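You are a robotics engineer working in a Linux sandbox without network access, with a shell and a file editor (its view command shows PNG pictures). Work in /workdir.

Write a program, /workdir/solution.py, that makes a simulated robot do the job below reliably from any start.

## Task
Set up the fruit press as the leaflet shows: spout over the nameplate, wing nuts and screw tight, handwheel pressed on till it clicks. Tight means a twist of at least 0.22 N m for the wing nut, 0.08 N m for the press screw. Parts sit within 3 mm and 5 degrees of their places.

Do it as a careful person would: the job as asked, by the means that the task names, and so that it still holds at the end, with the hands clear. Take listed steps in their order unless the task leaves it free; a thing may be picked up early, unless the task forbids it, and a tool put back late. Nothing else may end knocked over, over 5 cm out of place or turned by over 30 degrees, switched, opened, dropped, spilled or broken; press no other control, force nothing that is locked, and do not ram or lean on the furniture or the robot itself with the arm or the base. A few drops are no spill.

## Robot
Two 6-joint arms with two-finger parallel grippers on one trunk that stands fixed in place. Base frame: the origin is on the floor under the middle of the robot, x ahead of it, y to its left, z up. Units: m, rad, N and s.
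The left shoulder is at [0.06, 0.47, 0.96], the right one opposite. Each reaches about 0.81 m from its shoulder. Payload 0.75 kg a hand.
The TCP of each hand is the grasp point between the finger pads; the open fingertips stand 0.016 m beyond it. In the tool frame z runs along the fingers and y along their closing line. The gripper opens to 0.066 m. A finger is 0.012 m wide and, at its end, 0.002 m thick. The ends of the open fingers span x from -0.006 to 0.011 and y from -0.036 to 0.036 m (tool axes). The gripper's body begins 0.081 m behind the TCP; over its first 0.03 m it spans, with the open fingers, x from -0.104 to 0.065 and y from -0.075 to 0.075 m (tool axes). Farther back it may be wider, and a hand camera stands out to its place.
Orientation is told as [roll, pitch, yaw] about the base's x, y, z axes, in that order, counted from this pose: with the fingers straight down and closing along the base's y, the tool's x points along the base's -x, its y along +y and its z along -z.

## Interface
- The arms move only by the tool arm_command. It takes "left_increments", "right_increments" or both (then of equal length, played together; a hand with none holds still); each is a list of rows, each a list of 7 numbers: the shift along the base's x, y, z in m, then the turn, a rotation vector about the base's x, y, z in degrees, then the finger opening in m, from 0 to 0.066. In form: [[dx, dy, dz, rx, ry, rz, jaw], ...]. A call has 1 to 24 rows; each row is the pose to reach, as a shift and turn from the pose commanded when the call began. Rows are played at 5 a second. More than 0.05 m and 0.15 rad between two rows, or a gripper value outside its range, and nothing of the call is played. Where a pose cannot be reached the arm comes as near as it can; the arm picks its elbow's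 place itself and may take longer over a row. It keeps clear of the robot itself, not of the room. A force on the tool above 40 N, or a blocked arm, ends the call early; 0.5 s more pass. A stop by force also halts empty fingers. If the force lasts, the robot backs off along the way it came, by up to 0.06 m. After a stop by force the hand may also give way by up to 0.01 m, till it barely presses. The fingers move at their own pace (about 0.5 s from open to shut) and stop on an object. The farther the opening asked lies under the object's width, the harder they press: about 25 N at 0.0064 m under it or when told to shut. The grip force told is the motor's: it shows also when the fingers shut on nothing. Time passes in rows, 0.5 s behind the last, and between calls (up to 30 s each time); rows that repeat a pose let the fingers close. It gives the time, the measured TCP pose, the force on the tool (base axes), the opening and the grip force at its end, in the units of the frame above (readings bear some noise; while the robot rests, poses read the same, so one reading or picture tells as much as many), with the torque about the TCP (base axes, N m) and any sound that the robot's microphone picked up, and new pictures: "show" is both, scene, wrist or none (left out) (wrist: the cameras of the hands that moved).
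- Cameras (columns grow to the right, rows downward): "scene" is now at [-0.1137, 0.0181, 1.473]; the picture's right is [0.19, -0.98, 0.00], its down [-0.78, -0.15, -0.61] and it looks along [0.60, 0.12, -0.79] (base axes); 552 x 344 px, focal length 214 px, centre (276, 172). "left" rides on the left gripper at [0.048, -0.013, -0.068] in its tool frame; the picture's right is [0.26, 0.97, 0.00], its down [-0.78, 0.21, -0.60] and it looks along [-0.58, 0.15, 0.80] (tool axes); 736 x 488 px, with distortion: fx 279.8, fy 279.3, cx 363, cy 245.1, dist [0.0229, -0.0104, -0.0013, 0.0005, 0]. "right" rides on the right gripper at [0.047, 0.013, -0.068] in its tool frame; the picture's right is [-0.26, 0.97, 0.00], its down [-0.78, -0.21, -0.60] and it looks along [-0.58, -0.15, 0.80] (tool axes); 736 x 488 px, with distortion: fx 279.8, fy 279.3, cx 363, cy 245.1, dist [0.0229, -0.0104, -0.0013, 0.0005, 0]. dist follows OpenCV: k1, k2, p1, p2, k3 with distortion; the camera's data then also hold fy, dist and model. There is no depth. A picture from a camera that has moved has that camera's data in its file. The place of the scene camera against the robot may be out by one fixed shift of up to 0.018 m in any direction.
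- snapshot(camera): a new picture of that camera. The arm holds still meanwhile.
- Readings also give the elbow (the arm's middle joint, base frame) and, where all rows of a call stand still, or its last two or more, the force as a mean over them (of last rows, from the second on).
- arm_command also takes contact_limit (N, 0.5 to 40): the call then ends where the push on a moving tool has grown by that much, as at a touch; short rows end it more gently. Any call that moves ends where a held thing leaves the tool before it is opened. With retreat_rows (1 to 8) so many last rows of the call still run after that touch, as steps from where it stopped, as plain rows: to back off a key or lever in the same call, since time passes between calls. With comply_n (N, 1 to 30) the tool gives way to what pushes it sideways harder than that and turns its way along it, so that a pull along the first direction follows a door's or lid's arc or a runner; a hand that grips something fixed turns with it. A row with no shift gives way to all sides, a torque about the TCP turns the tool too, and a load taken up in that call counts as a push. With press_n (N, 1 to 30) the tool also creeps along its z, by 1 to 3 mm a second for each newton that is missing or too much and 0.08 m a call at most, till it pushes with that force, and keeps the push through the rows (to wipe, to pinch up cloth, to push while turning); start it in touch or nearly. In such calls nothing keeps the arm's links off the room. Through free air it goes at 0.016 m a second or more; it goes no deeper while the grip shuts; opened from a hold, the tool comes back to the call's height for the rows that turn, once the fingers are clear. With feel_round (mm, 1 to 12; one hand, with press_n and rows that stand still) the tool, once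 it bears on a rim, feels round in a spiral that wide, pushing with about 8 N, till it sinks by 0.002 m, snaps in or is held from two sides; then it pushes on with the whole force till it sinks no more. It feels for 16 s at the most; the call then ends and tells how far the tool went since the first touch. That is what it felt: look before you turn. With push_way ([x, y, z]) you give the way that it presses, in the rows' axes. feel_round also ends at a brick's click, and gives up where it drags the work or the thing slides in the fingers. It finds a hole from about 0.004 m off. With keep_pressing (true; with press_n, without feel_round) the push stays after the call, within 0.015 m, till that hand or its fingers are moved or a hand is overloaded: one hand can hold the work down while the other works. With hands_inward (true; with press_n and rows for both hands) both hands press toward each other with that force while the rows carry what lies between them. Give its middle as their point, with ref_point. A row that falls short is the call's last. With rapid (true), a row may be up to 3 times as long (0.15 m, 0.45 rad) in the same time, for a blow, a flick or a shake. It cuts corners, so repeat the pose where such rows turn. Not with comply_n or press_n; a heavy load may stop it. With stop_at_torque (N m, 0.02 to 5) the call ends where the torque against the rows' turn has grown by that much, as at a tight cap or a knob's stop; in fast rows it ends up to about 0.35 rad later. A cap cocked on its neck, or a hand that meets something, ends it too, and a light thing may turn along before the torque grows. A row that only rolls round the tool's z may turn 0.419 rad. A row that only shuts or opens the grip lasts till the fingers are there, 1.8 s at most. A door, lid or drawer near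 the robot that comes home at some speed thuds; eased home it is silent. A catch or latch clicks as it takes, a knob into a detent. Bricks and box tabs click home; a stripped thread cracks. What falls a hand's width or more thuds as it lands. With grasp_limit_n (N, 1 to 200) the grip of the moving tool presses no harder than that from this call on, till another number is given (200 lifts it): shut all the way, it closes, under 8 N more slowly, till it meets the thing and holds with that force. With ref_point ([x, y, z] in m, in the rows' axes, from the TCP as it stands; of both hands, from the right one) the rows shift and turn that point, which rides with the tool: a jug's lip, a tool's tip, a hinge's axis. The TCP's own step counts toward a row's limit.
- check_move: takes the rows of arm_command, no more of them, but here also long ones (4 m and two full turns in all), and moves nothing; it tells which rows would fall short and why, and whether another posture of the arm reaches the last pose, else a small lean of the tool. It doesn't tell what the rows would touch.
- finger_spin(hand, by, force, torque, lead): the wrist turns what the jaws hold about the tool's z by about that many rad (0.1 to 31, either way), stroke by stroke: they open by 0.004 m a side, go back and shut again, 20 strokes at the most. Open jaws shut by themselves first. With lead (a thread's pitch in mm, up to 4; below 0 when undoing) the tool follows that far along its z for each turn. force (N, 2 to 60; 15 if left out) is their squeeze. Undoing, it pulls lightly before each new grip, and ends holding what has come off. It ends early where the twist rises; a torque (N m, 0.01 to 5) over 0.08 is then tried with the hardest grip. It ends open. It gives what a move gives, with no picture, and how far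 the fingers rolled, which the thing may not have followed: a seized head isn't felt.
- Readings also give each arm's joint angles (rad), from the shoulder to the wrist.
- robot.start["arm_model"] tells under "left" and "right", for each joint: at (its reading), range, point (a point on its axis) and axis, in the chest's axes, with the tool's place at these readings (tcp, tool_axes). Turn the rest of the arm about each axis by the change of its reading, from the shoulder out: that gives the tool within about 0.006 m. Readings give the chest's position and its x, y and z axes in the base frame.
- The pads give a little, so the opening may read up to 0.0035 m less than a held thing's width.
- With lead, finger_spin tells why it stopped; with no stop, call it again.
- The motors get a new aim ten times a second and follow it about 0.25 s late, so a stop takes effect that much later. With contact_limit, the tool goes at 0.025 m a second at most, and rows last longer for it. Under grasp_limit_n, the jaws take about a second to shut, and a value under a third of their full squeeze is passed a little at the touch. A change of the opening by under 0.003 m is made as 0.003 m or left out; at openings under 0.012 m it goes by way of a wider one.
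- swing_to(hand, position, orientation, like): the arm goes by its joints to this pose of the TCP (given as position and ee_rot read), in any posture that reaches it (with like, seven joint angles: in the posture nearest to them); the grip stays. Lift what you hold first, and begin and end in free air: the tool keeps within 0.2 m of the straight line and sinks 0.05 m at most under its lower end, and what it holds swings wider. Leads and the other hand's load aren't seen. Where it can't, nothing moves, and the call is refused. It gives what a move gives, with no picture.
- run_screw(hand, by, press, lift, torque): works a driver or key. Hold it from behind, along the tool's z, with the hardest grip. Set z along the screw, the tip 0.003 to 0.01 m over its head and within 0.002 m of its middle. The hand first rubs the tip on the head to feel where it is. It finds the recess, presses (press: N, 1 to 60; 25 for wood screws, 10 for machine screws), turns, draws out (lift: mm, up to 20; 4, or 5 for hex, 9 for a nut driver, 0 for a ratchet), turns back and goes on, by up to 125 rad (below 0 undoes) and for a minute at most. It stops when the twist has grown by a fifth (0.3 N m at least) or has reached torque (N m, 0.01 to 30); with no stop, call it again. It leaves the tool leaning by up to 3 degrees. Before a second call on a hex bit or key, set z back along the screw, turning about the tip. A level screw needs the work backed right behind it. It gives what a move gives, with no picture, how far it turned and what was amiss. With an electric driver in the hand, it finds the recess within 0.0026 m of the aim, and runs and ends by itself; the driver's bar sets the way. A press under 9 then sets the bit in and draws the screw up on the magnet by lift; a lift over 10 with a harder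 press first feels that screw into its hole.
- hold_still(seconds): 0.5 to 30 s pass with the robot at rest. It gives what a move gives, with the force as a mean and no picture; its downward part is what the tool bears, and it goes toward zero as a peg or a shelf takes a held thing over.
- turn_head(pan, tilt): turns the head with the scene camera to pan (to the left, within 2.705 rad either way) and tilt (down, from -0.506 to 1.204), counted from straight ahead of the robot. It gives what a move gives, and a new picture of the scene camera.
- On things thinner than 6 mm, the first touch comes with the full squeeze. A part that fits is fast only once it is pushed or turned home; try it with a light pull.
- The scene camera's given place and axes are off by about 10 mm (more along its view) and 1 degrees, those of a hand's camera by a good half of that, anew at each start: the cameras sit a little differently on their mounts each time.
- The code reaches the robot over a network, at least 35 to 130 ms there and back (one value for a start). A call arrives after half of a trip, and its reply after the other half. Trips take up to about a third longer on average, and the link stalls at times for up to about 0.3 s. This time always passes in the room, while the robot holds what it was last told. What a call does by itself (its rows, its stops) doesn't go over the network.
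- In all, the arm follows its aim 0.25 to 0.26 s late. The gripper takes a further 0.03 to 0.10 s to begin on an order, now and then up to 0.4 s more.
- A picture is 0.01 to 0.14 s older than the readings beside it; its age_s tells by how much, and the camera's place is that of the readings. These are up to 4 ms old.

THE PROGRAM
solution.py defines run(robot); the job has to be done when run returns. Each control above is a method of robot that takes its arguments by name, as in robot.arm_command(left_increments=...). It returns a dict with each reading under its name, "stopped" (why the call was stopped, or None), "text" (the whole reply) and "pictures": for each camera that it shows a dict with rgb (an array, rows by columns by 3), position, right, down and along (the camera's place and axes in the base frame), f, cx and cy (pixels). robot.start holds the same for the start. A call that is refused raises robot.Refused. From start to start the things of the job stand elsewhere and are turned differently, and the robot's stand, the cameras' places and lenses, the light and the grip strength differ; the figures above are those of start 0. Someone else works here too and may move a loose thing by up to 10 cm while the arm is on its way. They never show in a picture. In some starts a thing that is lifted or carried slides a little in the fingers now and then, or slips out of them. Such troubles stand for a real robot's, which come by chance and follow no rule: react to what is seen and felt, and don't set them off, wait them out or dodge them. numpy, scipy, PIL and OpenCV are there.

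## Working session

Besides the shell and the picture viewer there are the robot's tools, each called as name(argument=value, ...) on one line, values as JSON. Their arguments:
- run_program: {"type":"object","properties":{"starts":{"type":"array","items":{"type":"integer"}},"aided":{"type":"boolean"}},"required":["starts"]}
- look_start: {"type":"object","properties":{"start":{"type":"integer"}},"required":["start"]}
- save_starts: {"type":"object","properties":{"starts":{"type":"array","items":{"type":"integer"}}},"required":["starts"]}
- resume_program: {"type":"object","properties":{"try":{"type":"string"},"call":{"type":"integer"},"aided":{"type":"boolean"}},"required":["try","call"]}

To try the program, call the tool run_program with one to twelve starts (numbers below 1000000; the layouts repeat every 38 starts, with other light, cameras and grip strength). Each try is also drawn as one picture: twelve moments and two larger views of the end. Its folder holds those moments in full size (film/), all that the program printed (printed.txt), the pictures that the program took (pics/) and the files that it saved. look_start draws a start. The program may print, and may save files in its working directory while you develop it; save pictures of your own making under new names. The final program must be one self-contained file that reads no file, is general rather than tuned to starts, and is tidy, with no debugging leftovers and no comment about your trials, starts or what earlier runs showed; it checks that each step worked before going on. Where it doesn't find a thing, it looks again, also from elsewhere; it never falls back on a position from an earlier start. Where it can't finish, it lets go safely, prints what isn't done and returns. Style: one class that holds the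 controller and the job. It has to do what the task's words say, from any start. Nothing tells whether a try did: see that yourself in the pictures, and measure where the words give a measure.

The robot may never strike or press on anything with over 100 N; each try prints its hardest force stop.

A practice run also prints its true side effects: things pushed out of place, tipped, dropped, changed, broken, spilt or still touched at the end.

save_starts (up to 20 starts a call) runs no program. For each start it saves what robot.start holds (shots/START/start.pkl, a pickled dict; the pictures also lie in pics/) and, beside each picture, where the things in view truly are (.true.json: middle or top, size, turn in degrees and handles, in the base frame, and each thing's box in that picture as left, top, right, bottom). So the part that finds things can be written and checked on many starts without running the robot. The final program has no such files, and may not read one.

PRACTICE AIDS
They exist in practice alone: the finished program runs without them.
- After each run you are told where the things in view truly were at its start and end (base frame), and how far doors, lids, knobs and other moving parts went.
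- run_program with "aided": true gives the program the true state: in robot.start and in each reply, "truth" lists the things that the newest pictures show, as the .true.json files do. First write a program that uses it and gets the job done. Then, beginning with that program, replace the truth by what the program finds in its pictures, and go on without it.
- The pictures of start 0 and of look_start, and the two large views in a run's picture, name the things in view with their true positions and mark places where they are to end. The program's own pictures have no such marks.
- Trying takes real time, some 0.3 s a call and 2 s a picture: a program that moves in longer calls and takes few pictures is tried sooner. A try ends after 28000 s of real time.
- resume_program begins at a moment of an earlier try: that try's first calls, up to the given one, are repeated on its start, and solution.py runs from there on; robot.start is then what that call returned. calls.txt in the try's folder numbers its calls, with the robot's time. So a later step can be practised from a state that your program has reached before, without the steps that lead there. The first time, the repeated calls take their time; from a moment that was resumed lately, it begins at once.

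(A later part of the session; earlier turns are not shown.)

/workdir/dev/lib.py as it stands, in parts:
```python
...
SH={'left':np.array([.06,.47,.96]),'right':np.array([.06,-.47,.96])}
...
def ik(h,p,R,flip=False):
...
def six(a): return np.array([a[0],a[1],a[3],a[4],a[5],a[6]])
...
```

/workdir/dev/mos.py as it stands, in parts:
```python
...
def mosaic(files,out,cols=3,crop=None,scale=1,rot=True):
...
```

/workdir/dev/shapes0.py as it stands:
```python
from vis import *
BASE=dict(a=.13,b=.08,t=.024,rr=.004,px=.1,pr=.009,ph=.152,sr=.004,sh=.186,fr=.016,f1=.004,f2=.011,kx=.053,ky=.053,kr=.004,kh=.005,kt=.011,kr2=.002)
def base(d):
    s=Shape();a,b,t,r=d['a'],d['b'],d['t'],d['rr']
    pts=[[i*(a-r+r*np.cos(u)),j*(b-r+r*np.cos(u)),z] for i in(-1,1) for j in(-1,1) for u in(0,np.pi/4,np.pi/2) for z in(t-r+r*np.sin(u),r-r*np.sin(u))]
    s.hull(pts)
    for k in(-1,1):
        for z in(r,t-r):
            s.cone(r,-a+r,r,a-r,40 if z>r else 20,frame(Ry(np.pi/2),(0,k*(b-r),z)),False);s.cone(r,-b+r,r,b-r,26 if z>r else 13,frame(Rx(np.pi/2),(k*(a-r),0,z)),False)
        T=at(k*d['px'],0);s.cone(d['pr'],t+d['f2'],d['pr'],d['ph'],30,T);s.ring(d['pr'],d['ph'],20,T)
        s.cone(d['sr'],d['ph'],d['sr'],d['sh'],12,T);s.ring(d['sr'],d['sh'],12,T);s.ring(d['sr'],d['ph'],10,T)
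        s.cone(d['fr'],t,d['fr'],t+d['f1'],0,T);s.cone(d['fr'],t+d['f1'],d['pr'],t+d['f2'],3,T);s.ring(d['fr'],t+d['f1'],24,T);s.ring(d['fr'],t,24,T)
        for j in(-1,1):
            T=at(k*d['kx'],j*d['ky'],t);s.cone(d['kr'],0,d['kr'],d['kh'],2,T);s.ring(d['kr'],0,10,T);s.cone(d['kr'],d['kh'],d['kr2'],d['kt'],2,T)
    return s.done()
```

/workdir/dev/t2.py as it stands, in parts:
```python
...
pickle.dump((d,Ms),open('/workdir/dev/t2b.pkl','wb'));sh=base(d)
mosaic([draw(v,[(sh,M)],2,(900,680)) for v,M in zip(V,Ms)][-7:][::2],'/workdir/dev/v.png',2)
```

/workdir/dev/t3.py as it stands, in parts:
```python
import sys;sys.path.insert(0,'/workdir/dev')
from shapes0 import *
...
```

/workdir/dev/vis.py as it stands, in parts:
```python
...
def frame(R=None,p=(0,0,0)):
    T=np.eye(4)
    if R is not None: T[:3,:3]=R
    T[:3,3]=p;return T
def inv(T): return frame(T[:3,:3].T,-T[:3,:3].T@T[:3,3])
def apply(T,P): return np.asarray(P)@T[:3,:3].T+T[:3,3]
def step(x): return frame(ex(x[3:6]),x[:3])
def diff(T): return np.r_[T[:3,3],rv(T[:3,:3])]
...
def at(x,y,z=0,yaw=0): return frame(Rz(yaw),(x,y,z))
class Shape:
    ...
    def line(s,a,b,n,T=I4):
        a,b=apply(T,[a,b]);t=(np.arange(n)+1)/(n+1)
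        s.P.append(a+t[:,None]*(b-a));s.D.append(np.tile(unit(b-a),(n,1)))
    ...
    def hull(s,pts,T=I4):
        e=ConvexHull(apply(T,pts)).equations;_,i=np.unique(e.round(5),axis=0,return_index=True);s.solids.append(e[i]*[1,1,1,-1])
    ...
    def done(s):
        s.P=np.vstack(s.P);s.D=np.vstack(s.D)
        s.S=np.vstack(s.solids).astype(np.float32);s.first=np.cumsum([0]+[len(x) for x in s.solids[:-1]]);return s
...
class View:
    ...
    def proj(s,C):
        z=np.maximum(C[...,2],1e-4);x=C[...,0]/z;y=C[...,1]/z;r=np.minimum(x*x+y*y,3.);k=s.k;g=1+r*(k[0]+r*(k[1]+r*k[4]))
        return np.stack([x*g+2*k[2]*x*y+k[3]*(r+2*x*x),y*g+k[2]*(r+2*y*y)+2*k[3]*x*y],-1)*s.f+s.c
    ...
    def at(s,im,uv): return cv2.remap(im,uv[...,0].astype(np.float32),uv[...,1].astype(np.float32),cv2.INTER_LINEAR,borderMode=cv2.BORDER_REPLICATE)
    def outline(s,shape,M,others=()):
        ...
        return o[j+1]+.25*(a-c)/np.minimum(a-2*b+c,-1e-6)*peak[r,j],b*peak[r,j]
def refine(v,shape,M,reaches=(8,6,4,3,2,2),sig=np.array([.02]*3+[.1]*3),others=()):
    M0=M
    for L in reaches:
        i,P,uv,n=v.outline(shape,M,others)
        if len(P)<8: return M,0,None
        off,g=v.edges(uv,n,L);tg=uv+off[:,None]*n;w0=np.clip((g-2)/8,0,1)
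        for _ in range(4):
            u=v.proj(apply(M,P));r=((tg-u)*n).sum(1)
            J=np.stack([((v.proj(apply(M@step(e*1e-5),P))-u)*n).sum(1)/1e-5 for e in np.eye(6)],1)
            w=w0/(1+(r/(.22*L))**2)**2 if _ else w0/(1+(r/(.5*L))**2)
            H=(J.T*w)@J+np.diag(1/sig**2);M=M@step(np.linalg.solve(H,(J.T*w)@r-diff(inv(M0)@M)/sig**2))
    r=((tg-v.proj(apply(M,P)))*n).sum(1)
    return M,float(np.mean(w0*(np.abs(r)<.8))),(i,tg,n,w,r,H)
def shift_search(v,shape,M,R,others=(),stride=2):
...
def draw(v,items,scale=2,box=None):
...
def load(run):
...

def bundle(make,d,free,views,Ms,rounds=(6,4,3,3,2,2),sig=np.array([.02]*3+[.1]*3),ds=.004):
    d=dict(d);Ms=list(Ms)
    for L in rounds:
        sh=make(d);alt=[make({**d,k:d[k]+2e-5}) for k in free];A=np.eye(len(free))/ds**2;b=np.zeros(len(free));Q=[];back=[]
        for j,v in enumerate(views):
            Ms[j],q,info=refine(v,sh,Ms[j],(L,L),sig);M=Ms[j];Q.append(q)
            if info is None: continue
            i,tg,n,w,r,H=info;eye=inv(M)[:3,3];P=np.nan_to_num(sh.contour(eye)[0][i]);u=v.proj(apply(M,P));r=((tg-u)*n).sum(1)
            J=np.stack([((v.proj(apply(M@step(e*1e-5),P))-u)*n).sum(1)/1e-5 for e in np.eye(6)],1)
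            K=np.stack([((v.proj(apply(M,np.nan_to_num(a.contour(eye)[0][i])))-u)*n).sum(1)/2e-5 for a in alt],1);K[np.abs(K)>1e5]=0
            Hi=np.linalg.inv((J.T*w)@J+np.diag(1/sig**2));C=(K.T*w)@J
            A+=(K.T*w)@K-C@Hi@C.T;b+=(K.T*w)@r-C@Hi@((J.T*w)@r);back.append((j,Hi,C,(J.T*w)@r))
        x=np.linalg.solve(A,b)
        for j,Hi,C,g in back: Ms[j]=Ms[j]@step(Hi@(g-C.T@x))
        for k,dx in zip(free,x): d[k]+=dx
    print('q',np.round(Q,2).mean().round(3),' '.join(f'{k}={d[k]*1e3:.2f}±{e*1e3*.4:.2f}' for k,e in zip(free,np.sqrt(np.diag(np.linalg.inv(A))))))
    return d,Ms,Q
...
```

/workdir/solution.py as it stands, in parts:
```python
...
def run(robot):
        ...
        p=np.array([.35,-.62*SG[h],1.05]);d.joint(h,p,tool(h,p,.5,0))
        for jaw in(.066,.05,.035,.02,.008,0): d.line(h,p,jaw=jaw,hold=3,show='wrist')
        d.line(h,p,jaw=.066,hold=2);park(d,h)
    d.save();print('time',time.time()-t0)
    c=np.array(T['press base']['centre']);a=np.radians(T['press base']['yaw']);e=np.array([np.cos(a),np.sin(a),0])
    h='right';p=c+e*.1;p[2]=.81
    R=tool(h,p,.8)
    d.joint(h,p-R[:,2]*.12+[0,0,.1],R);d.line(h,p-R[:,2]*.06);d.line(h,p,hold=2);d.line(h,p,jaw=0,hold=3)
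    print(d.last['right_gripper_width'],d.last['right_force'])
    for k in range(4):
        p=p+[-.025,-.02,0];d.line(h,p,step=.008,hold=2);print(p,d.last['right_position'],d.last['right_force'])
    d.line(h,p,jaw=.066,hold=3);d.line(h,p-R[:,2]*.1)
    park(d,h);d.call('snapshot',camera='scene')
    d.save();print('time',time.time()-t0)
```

run_program(starts=[19], aided=true)

```text
start 19: the program ran to its end; ended at 203 s after 178 calls; force stops 0; side effects: none; picture: runs/008_start19/film.png
truly, at the start (base frame, m): press base middle [0.517, 0.009, 0.833], turned -96.0 degrees; juice pan middle [0.54, 0.262, 0.752], turned -167.0 degrees; slatted basket middle [0.32, -0.436, 0.775], turned 76.0 degrees; apple pulp bag middle [0.629, -0.44, 0.77], turned 105.0 degrees; pressing plate middle [0.515, 0.446, 0.763], turned 83.0 degrees; thrust block middle [0.362, 0.278, 0.753], turned 60.0 degrees; press beam middle [0.272, 0.129, 0.752], turned -84.0 degrees; wing nut middle [0.363, 0.171, 0.75], turned 66.0 degrees; wing nut middle [0.355, -0.05, 0.75], turned 71.0 degrees; press screw middle [0.269, -0.242, 0.751], turned -116.0 degrees; handwheel middle [0.532, -0.542, 0.75], turned -107.0 degrees; screw holder middle [0.296, -0.274, 0.765], turned -129.0 degrees
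truly, at the end (base frame, m): press base middle [0.506, -0.002, 0.833], turned -101.0 degrees; juice pan middle [0.54, 0.262, 0.752], turned -167.0 degrees; slatted basket middle [0.32, -0.436, 0.775], turned 76.0 degrees; apple pulp bag middle [0.629, -0.44, 0.77], turned 105.0 degrees; pressing plate middle [0.515, 0.446, 0.763], turned 83.0 degrees; thrust block middle [0.362, 0.278, 0.753], turned 60.0 degrees; press beam middle [0.272, 0.129, 0.752], turned -84.0 degrees; wing nut middle [0.363, 0.171, 0.75], turned 66.0 degrees; wing nut middle [0.355, -0.05, 0.75], turned 71.0 degrees; press screw middle [0.269, -0.242, 0.751], turned -116.0 degrees; handwheel middle [0.532, -0.542, 0.75], turned -107.0 degrees; screw holder middle [0.296, -0.274, 0.765], turned -129.0 degrees
time 130.75291681289673
0.0178 [-3.1, -3.6, 3.8]
[ 0.4815 -0.1105  0.81  ] [0.5065, -0.0993, 0.8173] [-4.1, -5.2, 4.0]
[ 0.4565 -0.1305  0.81  ] [0.5065, -0.0994, 0.8172] [0.3, -2.6, 5.0]
[ 0.4315 -0.1505  0.81  ] [0.5062, -0.0995, 0.8174] [9.1, 5.8, 1.2]
STOP right stopped in row 7 (right hand): the held thing left the tool; the commanded pose is now the measured one
[ 0.4065 -0.1705  0.81  ] [0.4739, -0.1213, 0.8096] [-0.6, -0.2, -1.8]
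time 149.0396523475647
```

```bash
cd /workdir; python3 - <<'E'
import sys;sys.path.insert(0,'/workdir/dev')
from lib import *
rec=pickle.load(open('runs/008_start19/rec.pkl','rb'))
q0=rec[4][2];print(q0)
for r in rec[:5]: print(r[1],np.degrees(r[3]-r[2]).round(2),((r[6]-r[5])*1e3).round(1),r[7],r[8])
for j in range(6):
    R=[r for r in rec if r[0]==j]
    print('joint',j,'cmd ',np.degrees([r[2][j]-q0[j] for r in R]).round(2))
    print('        read',np.degrees([r[3][j]-q0[j] for r in R]).round(2))
    print('        others range',np.degrees(np.ptp([r[3] for r in R],axis=0)).round(2), 'F range',np.ptp([r[7] for r in R],axis=0),np.ptp([r[8] for r in R],axis=0))
L=pickle.load(open('runs/008_start19/log.pkl','rb'))
for n,name,kw,r,ps,cmd in L[-12:-4]: print(n,r['clock'],cmd['right'][0],r['right_position'],np.degrees(six(r['right_joint angles'])-ik('right',*cmd['right'])).round(1),r['right_force'],r['right_grasp_force'],r['right_gripper_width'],r['text'][:r['text'].find('clock')])
E
```

```text
[ 0.4636  0.4479  1.2398 -0.      1.4039  0.    ]
10.5 [-0.44 -0.24  0.17  0.71  0.65 -0.45] [-2.1 -2.5  1.1] [-4.6, -2.3, -1.4] [-0.07, 0.08, -0.02]
11.4 [-0.42 -0.26  0.21  0.71  0.51 -0.49] [-1.9 -2.2  1. ] [-3.0, -2.2, -0.6] [-0.07, 0.04, 0.03]
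12.2 [-0.42 -0.21  0.14  0.71  0.54 -0.49] [-1.7 -2.1  1. ] [-3.6, -1.8, -0.6] [-0.04, 0.06, 0.02]
13.2 [-0.44 -0.27  0.23  0.77  0.38 -0.46] [-1.6 -2.   1. ] [-3.6, -2.3, -0.2] [-0.05, 0.07, -0.02]
14.0 [-0.44 -0.25  0.18  0.77  0.41 -0.47] [-1.5 -2.   1.1] [-3.6, -1.2, 0.4] [-0.05, 0.05, 0.01]
joint 0 cmd  [ 0.3  0.6  0.9  1.2  1.5  1.2  0.9  0.6  0.3  0.  -0.3 -0.6 -0.9 -1.2 -1.5 -1.2 -0.9 -0.6 -0.3  0. ]
        read [-0.27  0.09  0.37  0.75  1.01  1.01  0.76  0.54  0.13 -0.34 -0.59 -0.82 -1.19 -1.34 -1.64 -1.65 -1.38 -1.09 -0.81 -0.57]
        others range [2.66 0.15 0.53 0.13 0.85 0.36] F range [6.8 3.2 2.9] [0.1  0.18 0.1 ]
joint 1 cmd  [ 0.3  0.6  0.9  1.2  1.5  1.2  0.9  0.6  0.3  0.  -0.3 -0.6 -0.9 -1.2 -1.5 -1.2 -0.9 -0.6 -0.3  0. ]
        read [-0.11  0.1   0.77  1.15  1.16  1.14  1.07  1.1   1.14  1.15  0.95  0.66  0.64  0.33 -0.27 -0.33 -0.37 -0.37 -0.42 -0.34]
        others range [0.24 1.58 0.62 0.2  0.74 0.59] F range [9.7 4.4 2.9] [0.16 0.23 0.06]
joint 2 cmd  [ 0.3  0.6  0.9  1.2  1.5  1.2  0.9  0.6  0.3  0.  -0.3 -0.6 -0.9 -1.2 -1.5 -1.2 -0.9 -0.6 -0.3  0. ]
        read [ 0.37  0.56  0.81  1.59  1.62  1.55  1.43  1.01  0.81  0.75  0.5   0.16 -0.33 -0.92 -0.98 -1.   -1.07 -0.33 -0.31 -0.05]
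        others range [0.04 0.3  2.69 0.25 0.74 0.17] F range [5.9 4.1 4.1] [0.18 0.22 0.06]
joint 3 cmd  [ 0.3  0.6  0.9  1.2  1.5  1.2  0.9  0.6  0.3 -0.  -0.3 -0.6 -0.9 -1.2 -1.5 -1.2 -0.9 -0.6 -0.3 -0. ]
        read [ 0.72  1.24  1.24  1.88  1.81  1.81  1.88  1.53  1.24  0.83  0.83  0.31  0.14 -0.14 -0.67 -0.79 -0.43  0.14  0.14  0.6 ]
        others range [0.1  0.13 0.21 2.66 0.37 0.23] F range [5.8 2.9 2.2] [0.18 0.24 0.09]
joint 4 cmd  [ 0.3  0.6  0.9  1.2  1.5  1.2  0.9  0.6  0.3  0.  -0.3 -0.6 -0.9 -1.2 -1.5 -1.2 -0.9 -0.6 -0.3  0. ]
        read [ 0.09  0.43  0.43  0.75  1.23  1.39  1.29  1.16  0.55  0.49  0.12 -0.17 -0.23 -0.97 -1.28 -1.5  -0.97 -0.98 -0.59 -0.44]
        others range [0.13 0.11 0.31 0.33 2.88 0.26] F range [5.2 2.5 2.7] [0.13 0.24 0.1 ]
joint 5 cmd  [ 0.3  0.6  0.9  1.2  1.5  1.2  0.9  0.6  0.3  0.  -0.3 -0.6 -0.9 -1.2 -1.5 -1.2 -0.9 -0.6 -0.3  0. ]
        read [-0.49 -0.07  0.22  0.63  1.16  0.86  0.74  0.34 -0.07 -0.43 -0.43 -0.83 -1.06 -1.47 -1.88 -1.88 -1.59 -1.12 -1.12 -0.9 ]
        others range [0.05 0.09 0.42 0.11 0.62 3.04] F range [5.2 2.9 2.4] [0.1  0.13 0.08]Traceback (most recent call last):
  File "<stdin>", line 12, in <module>
TypeError: unsupported operand type(s) for -: 'float' and 'NoneType'
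```

```bash
cd /workdir; python3 - <<'E'
import sys;sys.path.insert(0,'/workdir/dev')
from lib import *;from mos import *
L=pickle.load(open('runs/008_start19/log.pkl','rb'))
for n,name,kw,r,ps,cmd in L[-13:-4]: print(n,r['clock'],cmd['right'][0],r['right_position'],six(r['right_joint angles']),ik('right',*cmd['right']),r['right_force'],r['right_grasp_force'],r['right_gripper_width'],r['text'][:r['text'].find('clock')])
P=sorted(glob.glob('/workdir/runs/008_start19/im*.png'))[3:];print(len(P))
mosaic(P[:4],'dev/v.png',2,None,1.2)
mosaic(P[4:16],'dev/v2.png',4,None,.62)
E
```

```text
166 184.8 [ 0.441  -0.1462  0.9936] [0.4391, -0.1485, 0.9893] [ 0.696  0.077  1.922  0.051  0.356 -0.054] [ 0.7045  0.0759  1.9131 -0.      0.3525 -0.    ] [-2.1, -2.0, -1.4] 0.1 0.0659 
167 186.8 [ 0.4738 -0.1183  0.8518] [0.4688, -0.1244, 0.8597] [ 0.7    0.424  1.913  0.337  0.017 -0.339] None [-1.7, -1.4, 1.8] 0.0 0.0659 
168 188.4 [ 0.5065 -0.0905  0.81  ] [0.5018, -0.0956, 0.817] [ 0.702  0.625  1.721  0.456  0.016 -0.459] None [-2.2, -1.1, 2.4] 0.1 0.0659 
169 190.2 [ 0.5065 -0.0905  0.81  ] [0.5065, -0.0994, 0.8173] [ 0.689  0.627  1.716  0.485  0.016 -0.492] None [-3.1, -3.6, 3.8] 28.7 0.0178 
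170 191.1 [ 0.4815 -0.1105  0.81  ] [0.5065, -0.0993, 0.8173] [ 0.689  0.627  1.716  0.485  0.016 -0.492] None [-4.1, -5.2, 4.0] 29.0 0.0178 
171 191.9 [ 0.4565 -0.1305  0.81  ] [0.5065, -0.0994, 0.8172] [ 0.691  0.627  1.719  0.497  0.007 -0.503] None [0.3, -2.6, 5.0] 29.5 0.0178 
172 192.9 [ 0.4315 -0.1505  0.81  ] [0.5062, -0.0995, 0.8174] [ 0.693  0.627  1.723  0.496 -0.002 -0.499] None [9.1, 5.8, 1.2] 28.8 0.0178 
173 195.5 [ 0.4065 -0.1705  0.81  ] [0.4739, -0.1213, 0.8096] [ 0.7    0.559  1.881 -0.026 -0.061  0.028] None [-0.6, -0.2, -1.8] 22.9 0.0 
174 197.4 [ 0.4065 -0.1705  0.81  ] [0.4068, -0.1719, 0.8074] [ 0.712  0.4    2.22   0.024 -0.23  -0.01 ] None [2.5, 1.6, -2.4] 0.1 0.0659 
17
```

View /workdir/dev/v.png

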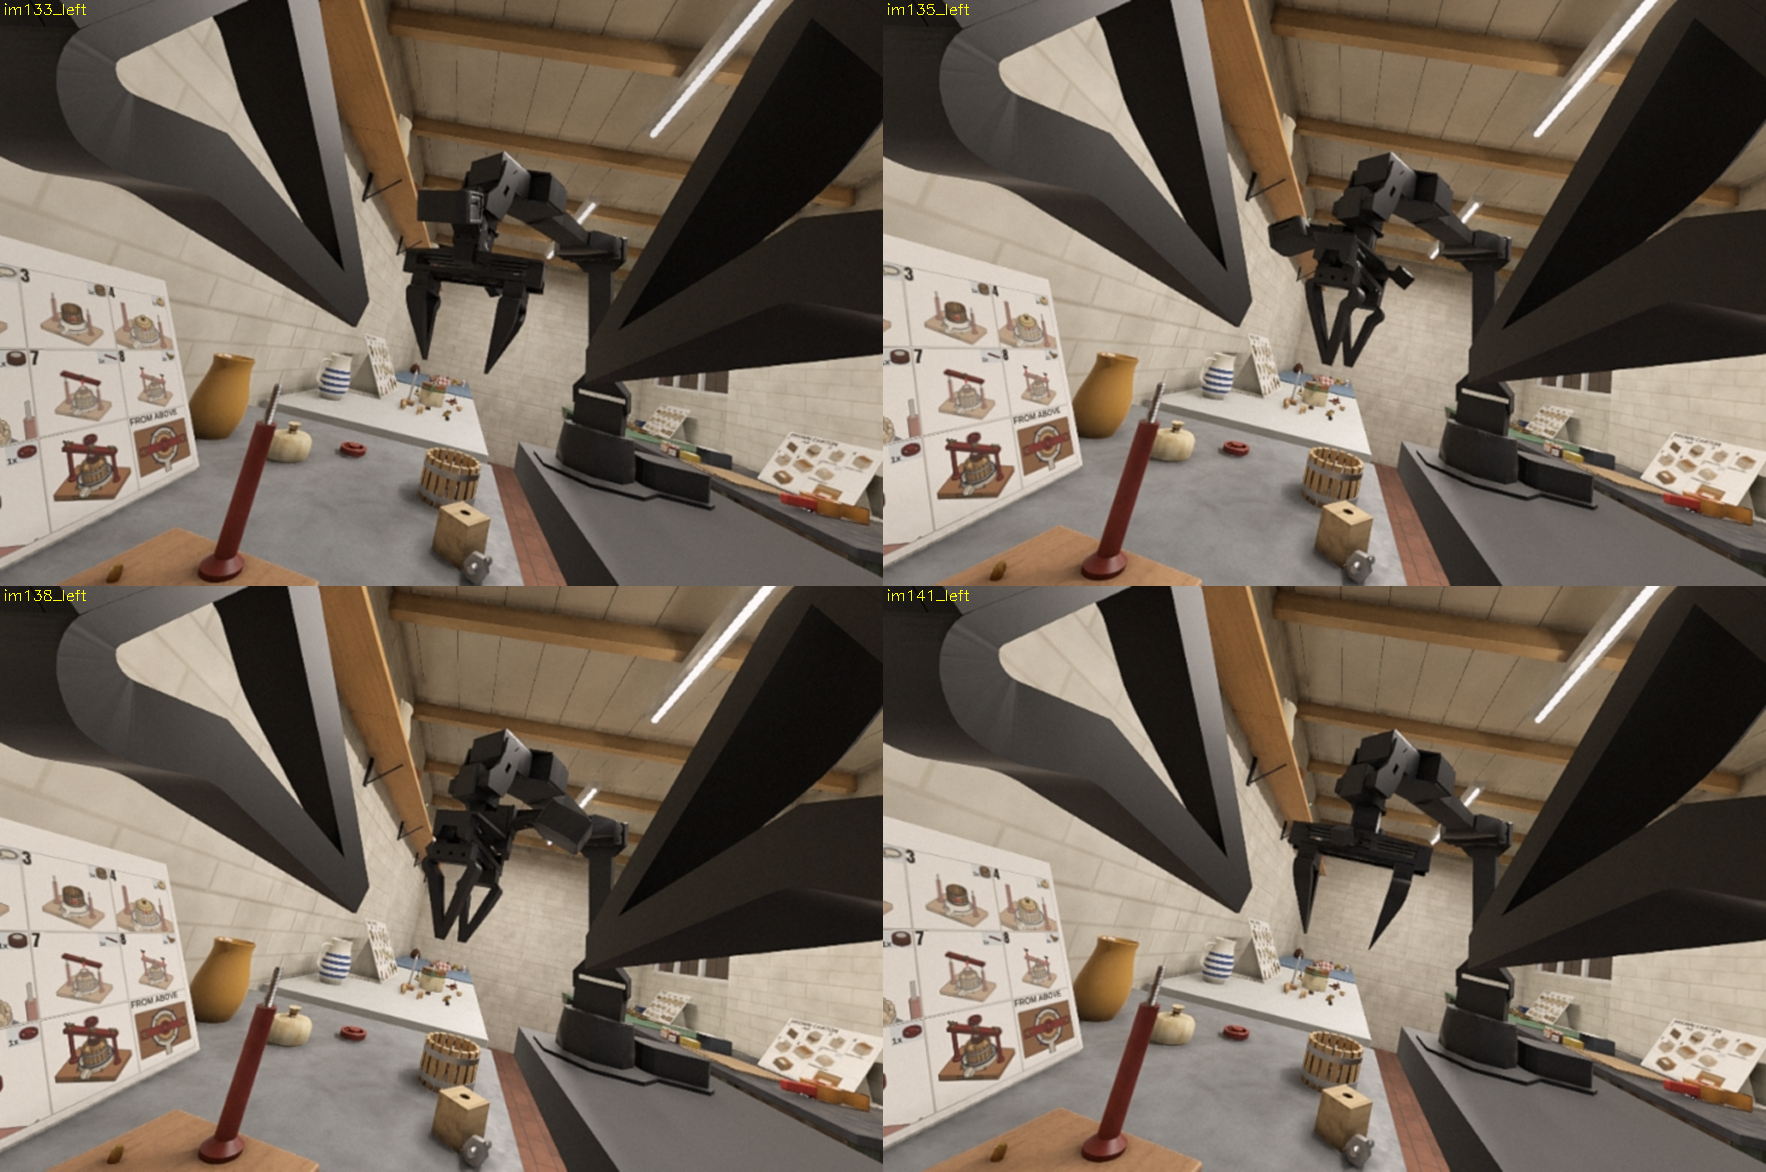

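View /workdir/dev/v2.png

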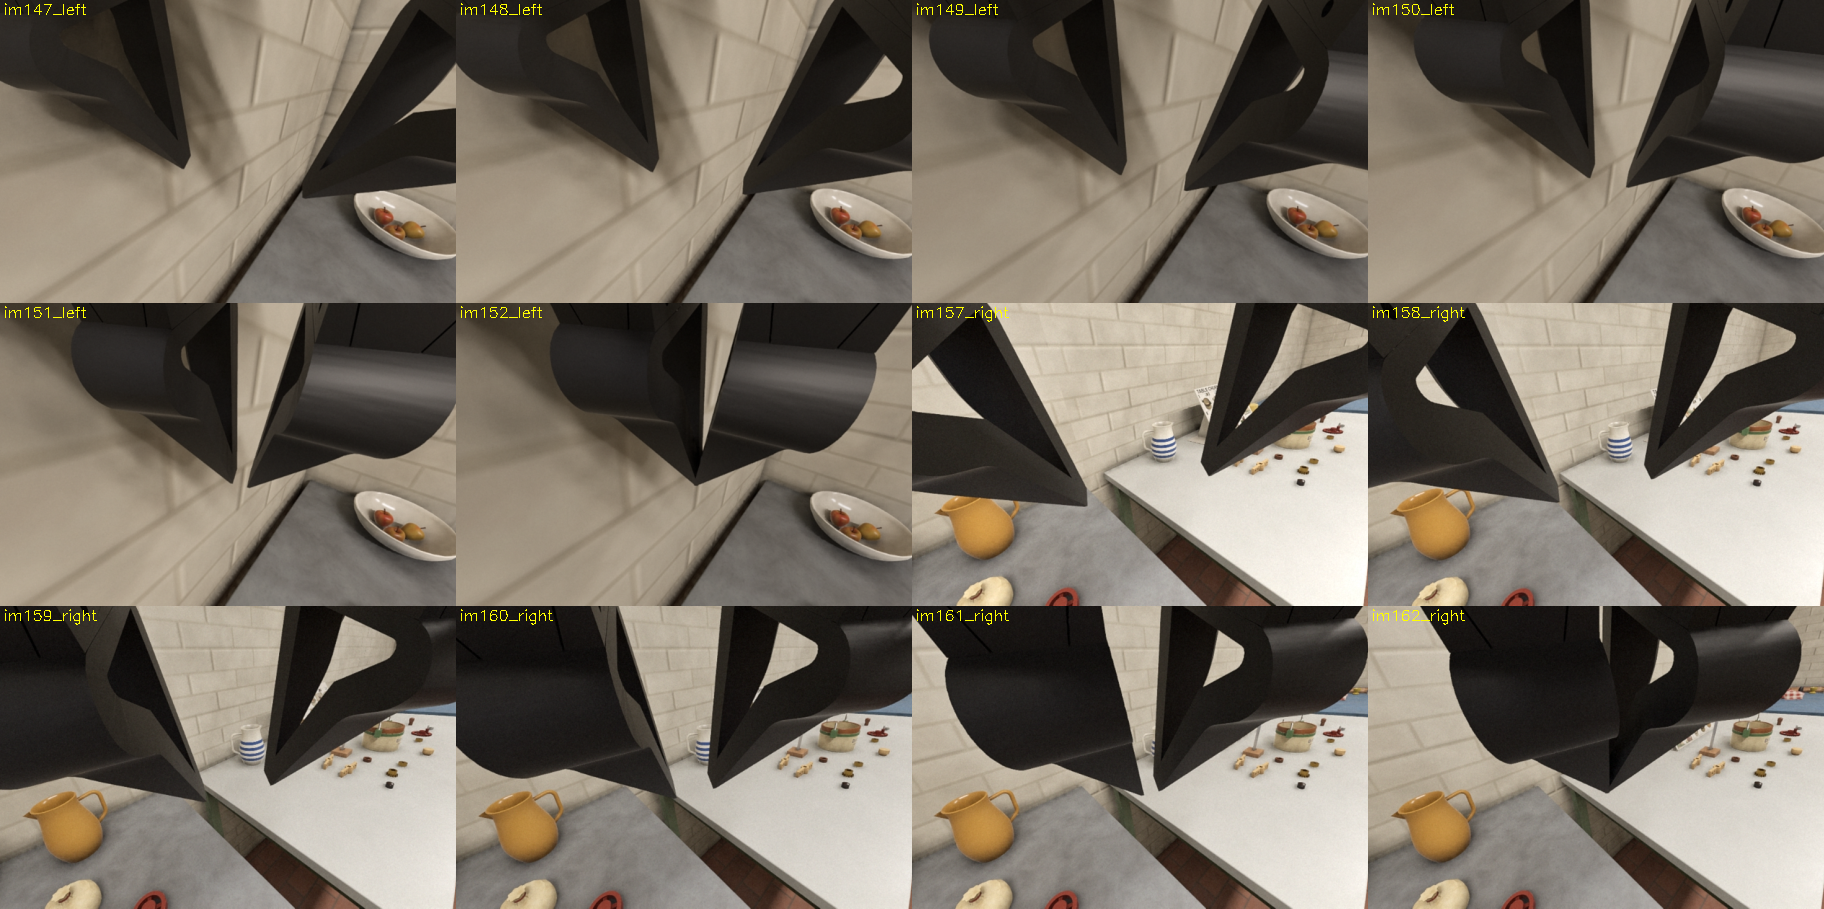

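```bash
cd /workdir; python3 - <<'E'
import sys;sys.path.insert(0,'/workdir/dev')
from lib import *;from mos import *
L=pickle.load(open('runs/008_start19/log.pkl','rb'))
for i in(170,172,173):
    n,name,kw,r,ps,cmd=L[i];print(n,len(kw['right_increments']),r['stopped'],[l for l in r['text'].split('\n') if not l.startswith(('left_','right_','chest','head'))],[k for k in r if not k.startswith(('left_','right_'))])
def C(f,x,y,w=120,h=120,S=480,g=.6): 
    im=cv2.imread('/workdir/runs/'+f)[::-1,::-1];im=(255*(im/255.)**g).astype(np.uint8);return cv2.resize(cv2.getRectSubPix(np.ascontiguousarray(im),(w,h),(x,y)),(S,S),interpolation=cv2.INTER_CUBIC)
mosaic([C(f'008_start19/im{n}_left.png',395,230,200,200,640) for n in(133,135,138)]+[C('008_start19/im157_right.png',270,290,160,160,640),C('008_start19/im157_right.png',490,240,160,160,640),C('008_start19/im161_right.png',370,260,200,200,640)],'dev/v.png',3,rot=False)
E
```

```text
170 7 None ['clock: 191.1', "right hand out of reach, approached as far as the arm can: row 1 (row 1: the arm can't take that pose from this posture; short by 0.007 m and 0.0 rad)", "right joints allow a turn about the tool's z of: [6.109, -3.316]"] ['stopped', 'text', 'clock', 'right hand out of reach, approached as far as the arm can', "right joints allow a turn about the tool's z of", 'chest position', 'chest axes', 'head pan, tilt', 'truth']
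172 7 None ['clock: 192.9', "right hand out of reach, approached as far as the arm can: row 1 (row 1: the arm can't take that pose from this posture; short by 0.003 m and 0.0 rad)", "right joints allow a turn about the tool's z of: [6.109, -3.142]"] ['stopped', 'text', 'clock', 'right hand out of reach, approached as far as the arm can', "right joints allow a turn about the tool's z of", 'chest position', 'chest axes', 'head pan, tilt', 'truth']
173 7 stopped in row 7 (right hand): the held thing left the tool; the commanded pose is now the measured one ['clock: 195.5', "right joints allow a turn about the tool's z of: [3.316, -3.316]", 'stopped in row 7 (right hand): the held thing left the tool; the commanded pose is now the measured one'] ['stopped', 'text', 'clock', "right joints allow a turn about the tool's z of", 'chest position', 'chest axes', 'head pan, tilt', 'stopped in row 7 (right hand)', 'truth']
```

View /workdir/dev/v.png

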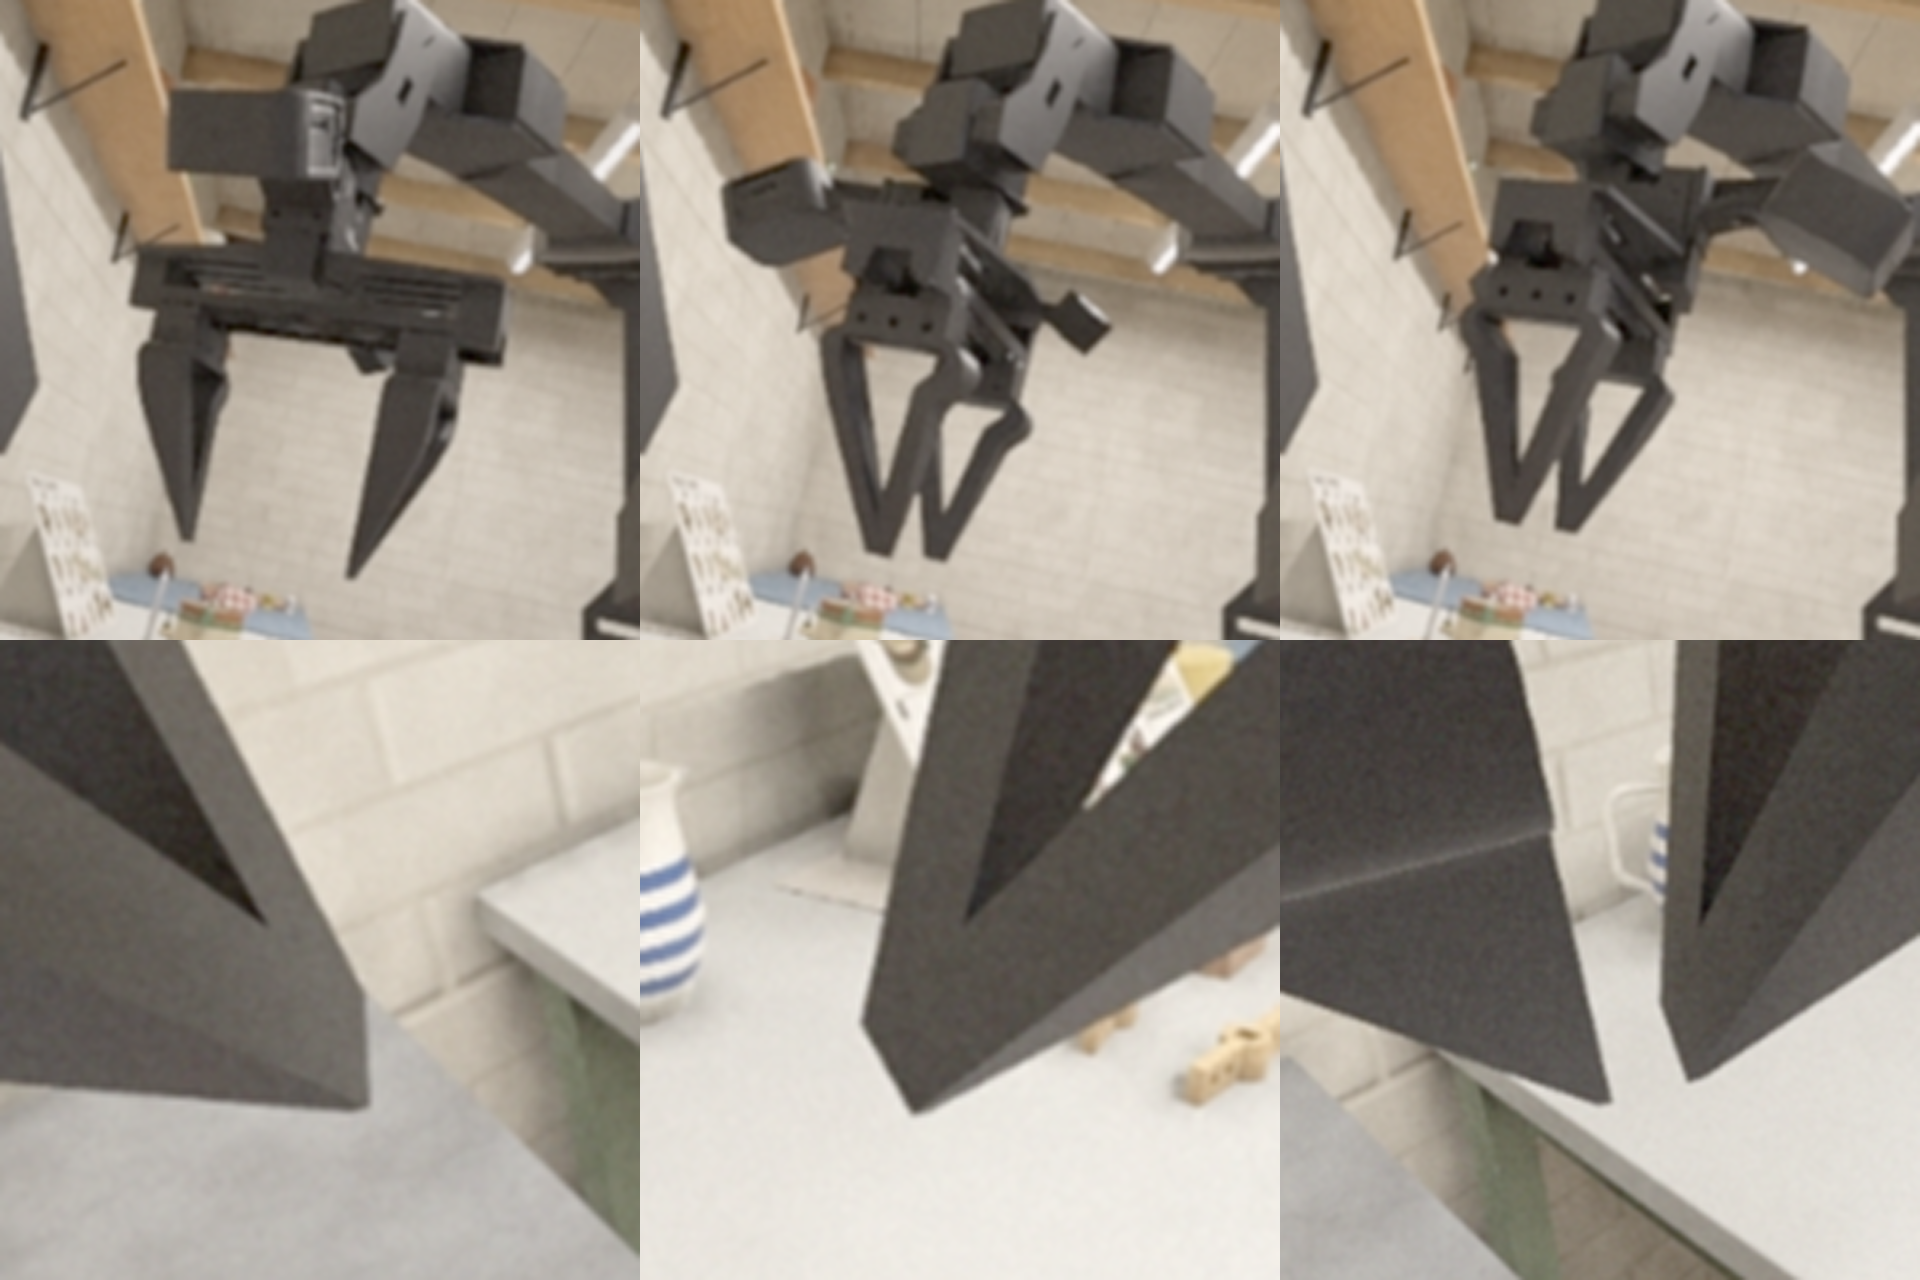

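```bash
cd /workdir; cat >> dev/shapes0.py <<'E'
FING=dict(zt=.016,xa=.005,xb=-.003,y0=0.,t0=.0008,xa2=.0235,xb2=-.0125,xa3=.0235,y2=.002,y3=.016)
def fingers(d,jaw):
    s=Shape();zt=d['zt'];zb=zt-.045
    for k in(-1,1):
        y=lambda v:k*(jaw/2+v)
        A,B,A1,B1=[d['xa'],y(d['y0']),zt],[d['xb'],y(d['y0']),zt],[d['xa'],y(d['y0']+d['t0']),zt],[d['xb'],y(d['y0']+d['t0']),zt]
        A2,B2,A3,B3=[d['xa2'],y(d['y2']),zb],[d['xb2'],y(d['y2']),zb],[d['xa3'],y(d['y3']),zb],[d['xb2'],y(d['y3']),zb]
        s.hull([A,B,A1,B1,A2,B2,A3,B3]);s.line(A,B,8);s.line(B,B2,30);s.line(A1,A3,30);s.line(A,A2,12)
    return s.done()
E
cat > dev/t4.py <<'E'
import sys;sys.path.insert(0,'/workdir/dev')
from shapes0 import *;from mos import *
V=[]
for s in range(40):
    st=pickle.load(open(f'/workdir/shots/{s}/start.pkl','rb'))
    for h in SH:
        v=View(st['pictures'][h]);v.cam=h;v.n=s;v.tool=frame(Rot.from_euler('xyz',st[h+'_ee_rot']).as_matrix()@DOWN,st[h+'_position'])
        if v.rgb.mean()>30: V.append(v)
C0={}
for h in SH:
    D=np.array([diff(inv(v.tool)@v.T) for v in V if v.cam==h]);print(h,D.mean(0).round(5),D.std(0).round(5));C0[h]=step(D.mean(0))
pickle.dump(C0,open('/workdir/dev/C0.pkl','wb'))
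sh=fingers(FING,.066)
mosaic([draw(v,[(sh,inv(C0[v.cam]))],1) for v in V[:9]],'/workdir/dev/v.png',3,None,.8)
E
time python3 dev/t4.py
```

```text
left [ 0.0476 -0.0125 -0.0675 -0.5438 -0.4187  1.2642] [0.0009 0.0009 0.0006 0.0011 0.0009 0.0012]
right [ 0.0475  0.0126 -0.0673 -0.4479 -0.5824  1.7592] [0.0003 0.0002 0.0005 0.0013 0.001  0.0012]
real	0m1.185s
user	0m0.863s
sys	0m0.453s
```

View /workdir/dev/v.png

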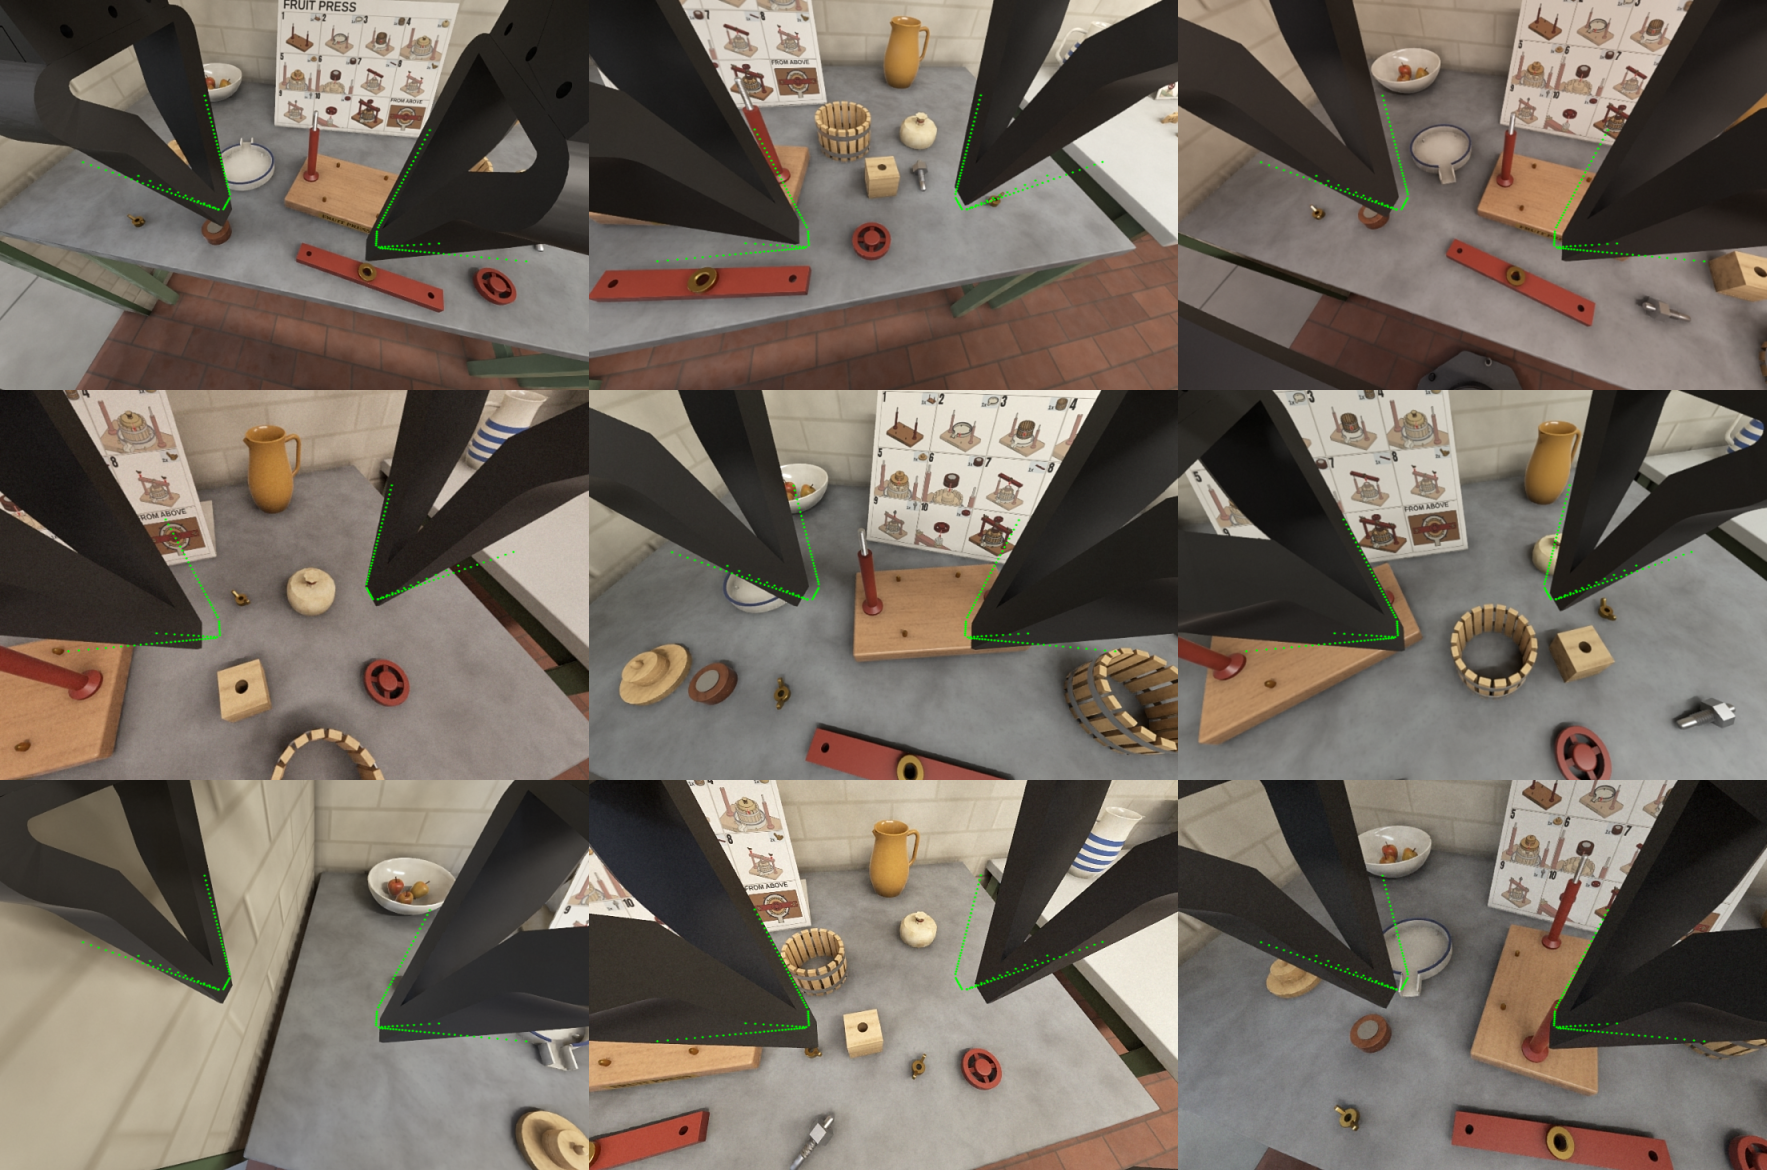

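```bash
cd /workdir; python3 - <<'E'
s=open('dev/vis.py').read()
s=s.replace("sig=np.array([.02]*3+[.1]*3),others=()):\n    M0=M","sig=np.array([.02]*3+[.1]*3),others=(),M0=None):\n    M0=M if M0 is None else M0")
s=s.replace("sig=np.array([.02]*3+[.1]*3),ds=.004):","sig=np.array([.02]*3+[.1]*3),ds=.004,priors=None):")
s=s.replace("sh=make(d);alt=[make({**d,k:d[k]+2e-5}) for k in free];A=","cache={};A=")
s=s.replace("            Ms[j],q,info=refine(v,sh,Ms[j],(L,L),sig);M=Ms[j];Q.append(q)","""            ar=getattr(v,'args',())
            if ar not in cache: cache[ar]=make(d,*ar),[make({**d,k:d[k]+2e-5},*ar) for k in free]
            sh,alt=cache[ar];M0=priors[j] if priors else None
            Ms[j],q,info=refine(v,sh,Ms[j],(L,L),sig,M0=M0);M=Ms[j];Q.append(q);pr=diff(inv(M0)@M)/sig**2 if priors else 0""")
s=s.replace("b+=(K.T*w)@r-C@Hi@((J.T*w)@r);back.append((j,Hi,C,(J.T*w)@r))","g=(J.T*w)@r-pr;b+=(K.T*w)@r-C@Hi@g;back.append((j,Hi,C,g))")
open('dev/vis.py','w').write(s)
E
cat > dev/t4.py <<'E'
import sys;sys.path.insert(0,'/workdir/dev')
from shapes0 import *;from mos import *
V=[]
for s in range(40):
    st=pickle.load(open(f'/workdir/shots/{s}/start.pkl','rb'))
    for h in SH:
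        v=View(st['pictures'][h]);v.cam=h;v.n=s;v.args=(.0659,)
        if v.rgb.mean()>30: V.append(v)
n0=len(V)
for v in load('008_start19')[0]:
    if v.n>140 and v.cam!='scene' and v.jaw>.005: v.args=(v.jaw,);V.append(v)
C0=pickle.load(open('/workdir/dev/C0.pkl','rb'));C0['left'][:3,3]=[.0475,-.0126,-.0673];C0['right'][:3,3]=[.0475,.0126,-.0673]
d=dict(FING);d.update(xa=.007,xb=-.002,xa3=.026,xa2=.026);Ms=[];sig=np.array([.004]*3+[.006]*3)
for v in V:
    sh=fingers(d,*v.args);best=[]
    for dx in np.arange(-.009,.0091,.003):
      for dz in np.arange(-.009,.0091,.003):
        best.append(shift_search(v,sh,inv(C0[v.cam])@at(dx,0,dz),0)[::-1]+(0,)) if 0 else None
    i,P,uv,n=v.outline(sh,inv(C0[v.cam]));shift_search(v,sh,inv(C0[v.cam]),0)
    g=np.mgrid[-12:13,-12:13,-12:13].reshape(3,-1).T*.001;M=inv(C0[v.cam])
    U=v.proj(apply(M,P[::3][None]+g[:,None]));sc=(v.at(v.G,U)*np.c_[n[:,0]**2-n[:,1]**2,2*n[:,0]*n[:,1]][::3]).sum(2).mean(1)
    Ms.append(M@at(*g[sc.argmax()]))
pr=[inv(C0[v.cam]) for v in V]
d,Ms,Q=bundle(fingers,d,[k for k in d if k not in('zt',)],V,Ms,(10,8,6,4,3,2,2,2),sig,priors=pr)
print(np.round(Q,2))
E=np.array([diff(inv(C0[v.cam])@inv(M)) for v,M in zip(V,Ms)])
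for h in SH:
    m=[i for i in range(n0) if V[i].cam==h and Q[i]>.6];print(h,(E[m,:3].mean(0)*1e3).round(1),np.degrees(E[m,3:].mean(0)).round(2),(E[m,:3].std(0)*1e3).round(1),np.degrees(E[m,3:].std(0)).round(2))
for i,v in enumerate(V):
    if i>=n0 or v.n in(18,19): print(v.n,v.cam,v.args,round(Q[i],2),(E[i,:3]*1e3).round(1),np.degrees(E[i,3:]).round(2))
pickle.dump((d,C0),open('/workdir/dev/fing.pkl','wb'))
mosaic([draw(v,[(fingers(d,*v.args),M)],2,(900,500)) for v,M in zip(V,Ms)][-12::3],'/workdir/dev/v.png',2)
E
time python3 dev/t4.py
```

```text
Traceback (most recent call last):
  File "/workdir/dev/t4.py", line 10, in <module>
    for v in load('008_start19')[0]:
             ~~~~^^^^^^^^^^^^^^^
  File "/workdir/dev/vis.py", line 124, in load
    v.q=six(r[c+'_joint angles']);v.tool=frame(Rot.from_euler('xyz',r[c+'_ee_rot']).as_matrix()@DOWN,r[c+'_position']);v.jaw=r[c+'_gripper_width']
            ~^^^^^^^^^^^^^^^^^^^
KeyError: 'left_joint angles'

real	0m0.992s
user	0m0.839s
sys	0m0.333s
```

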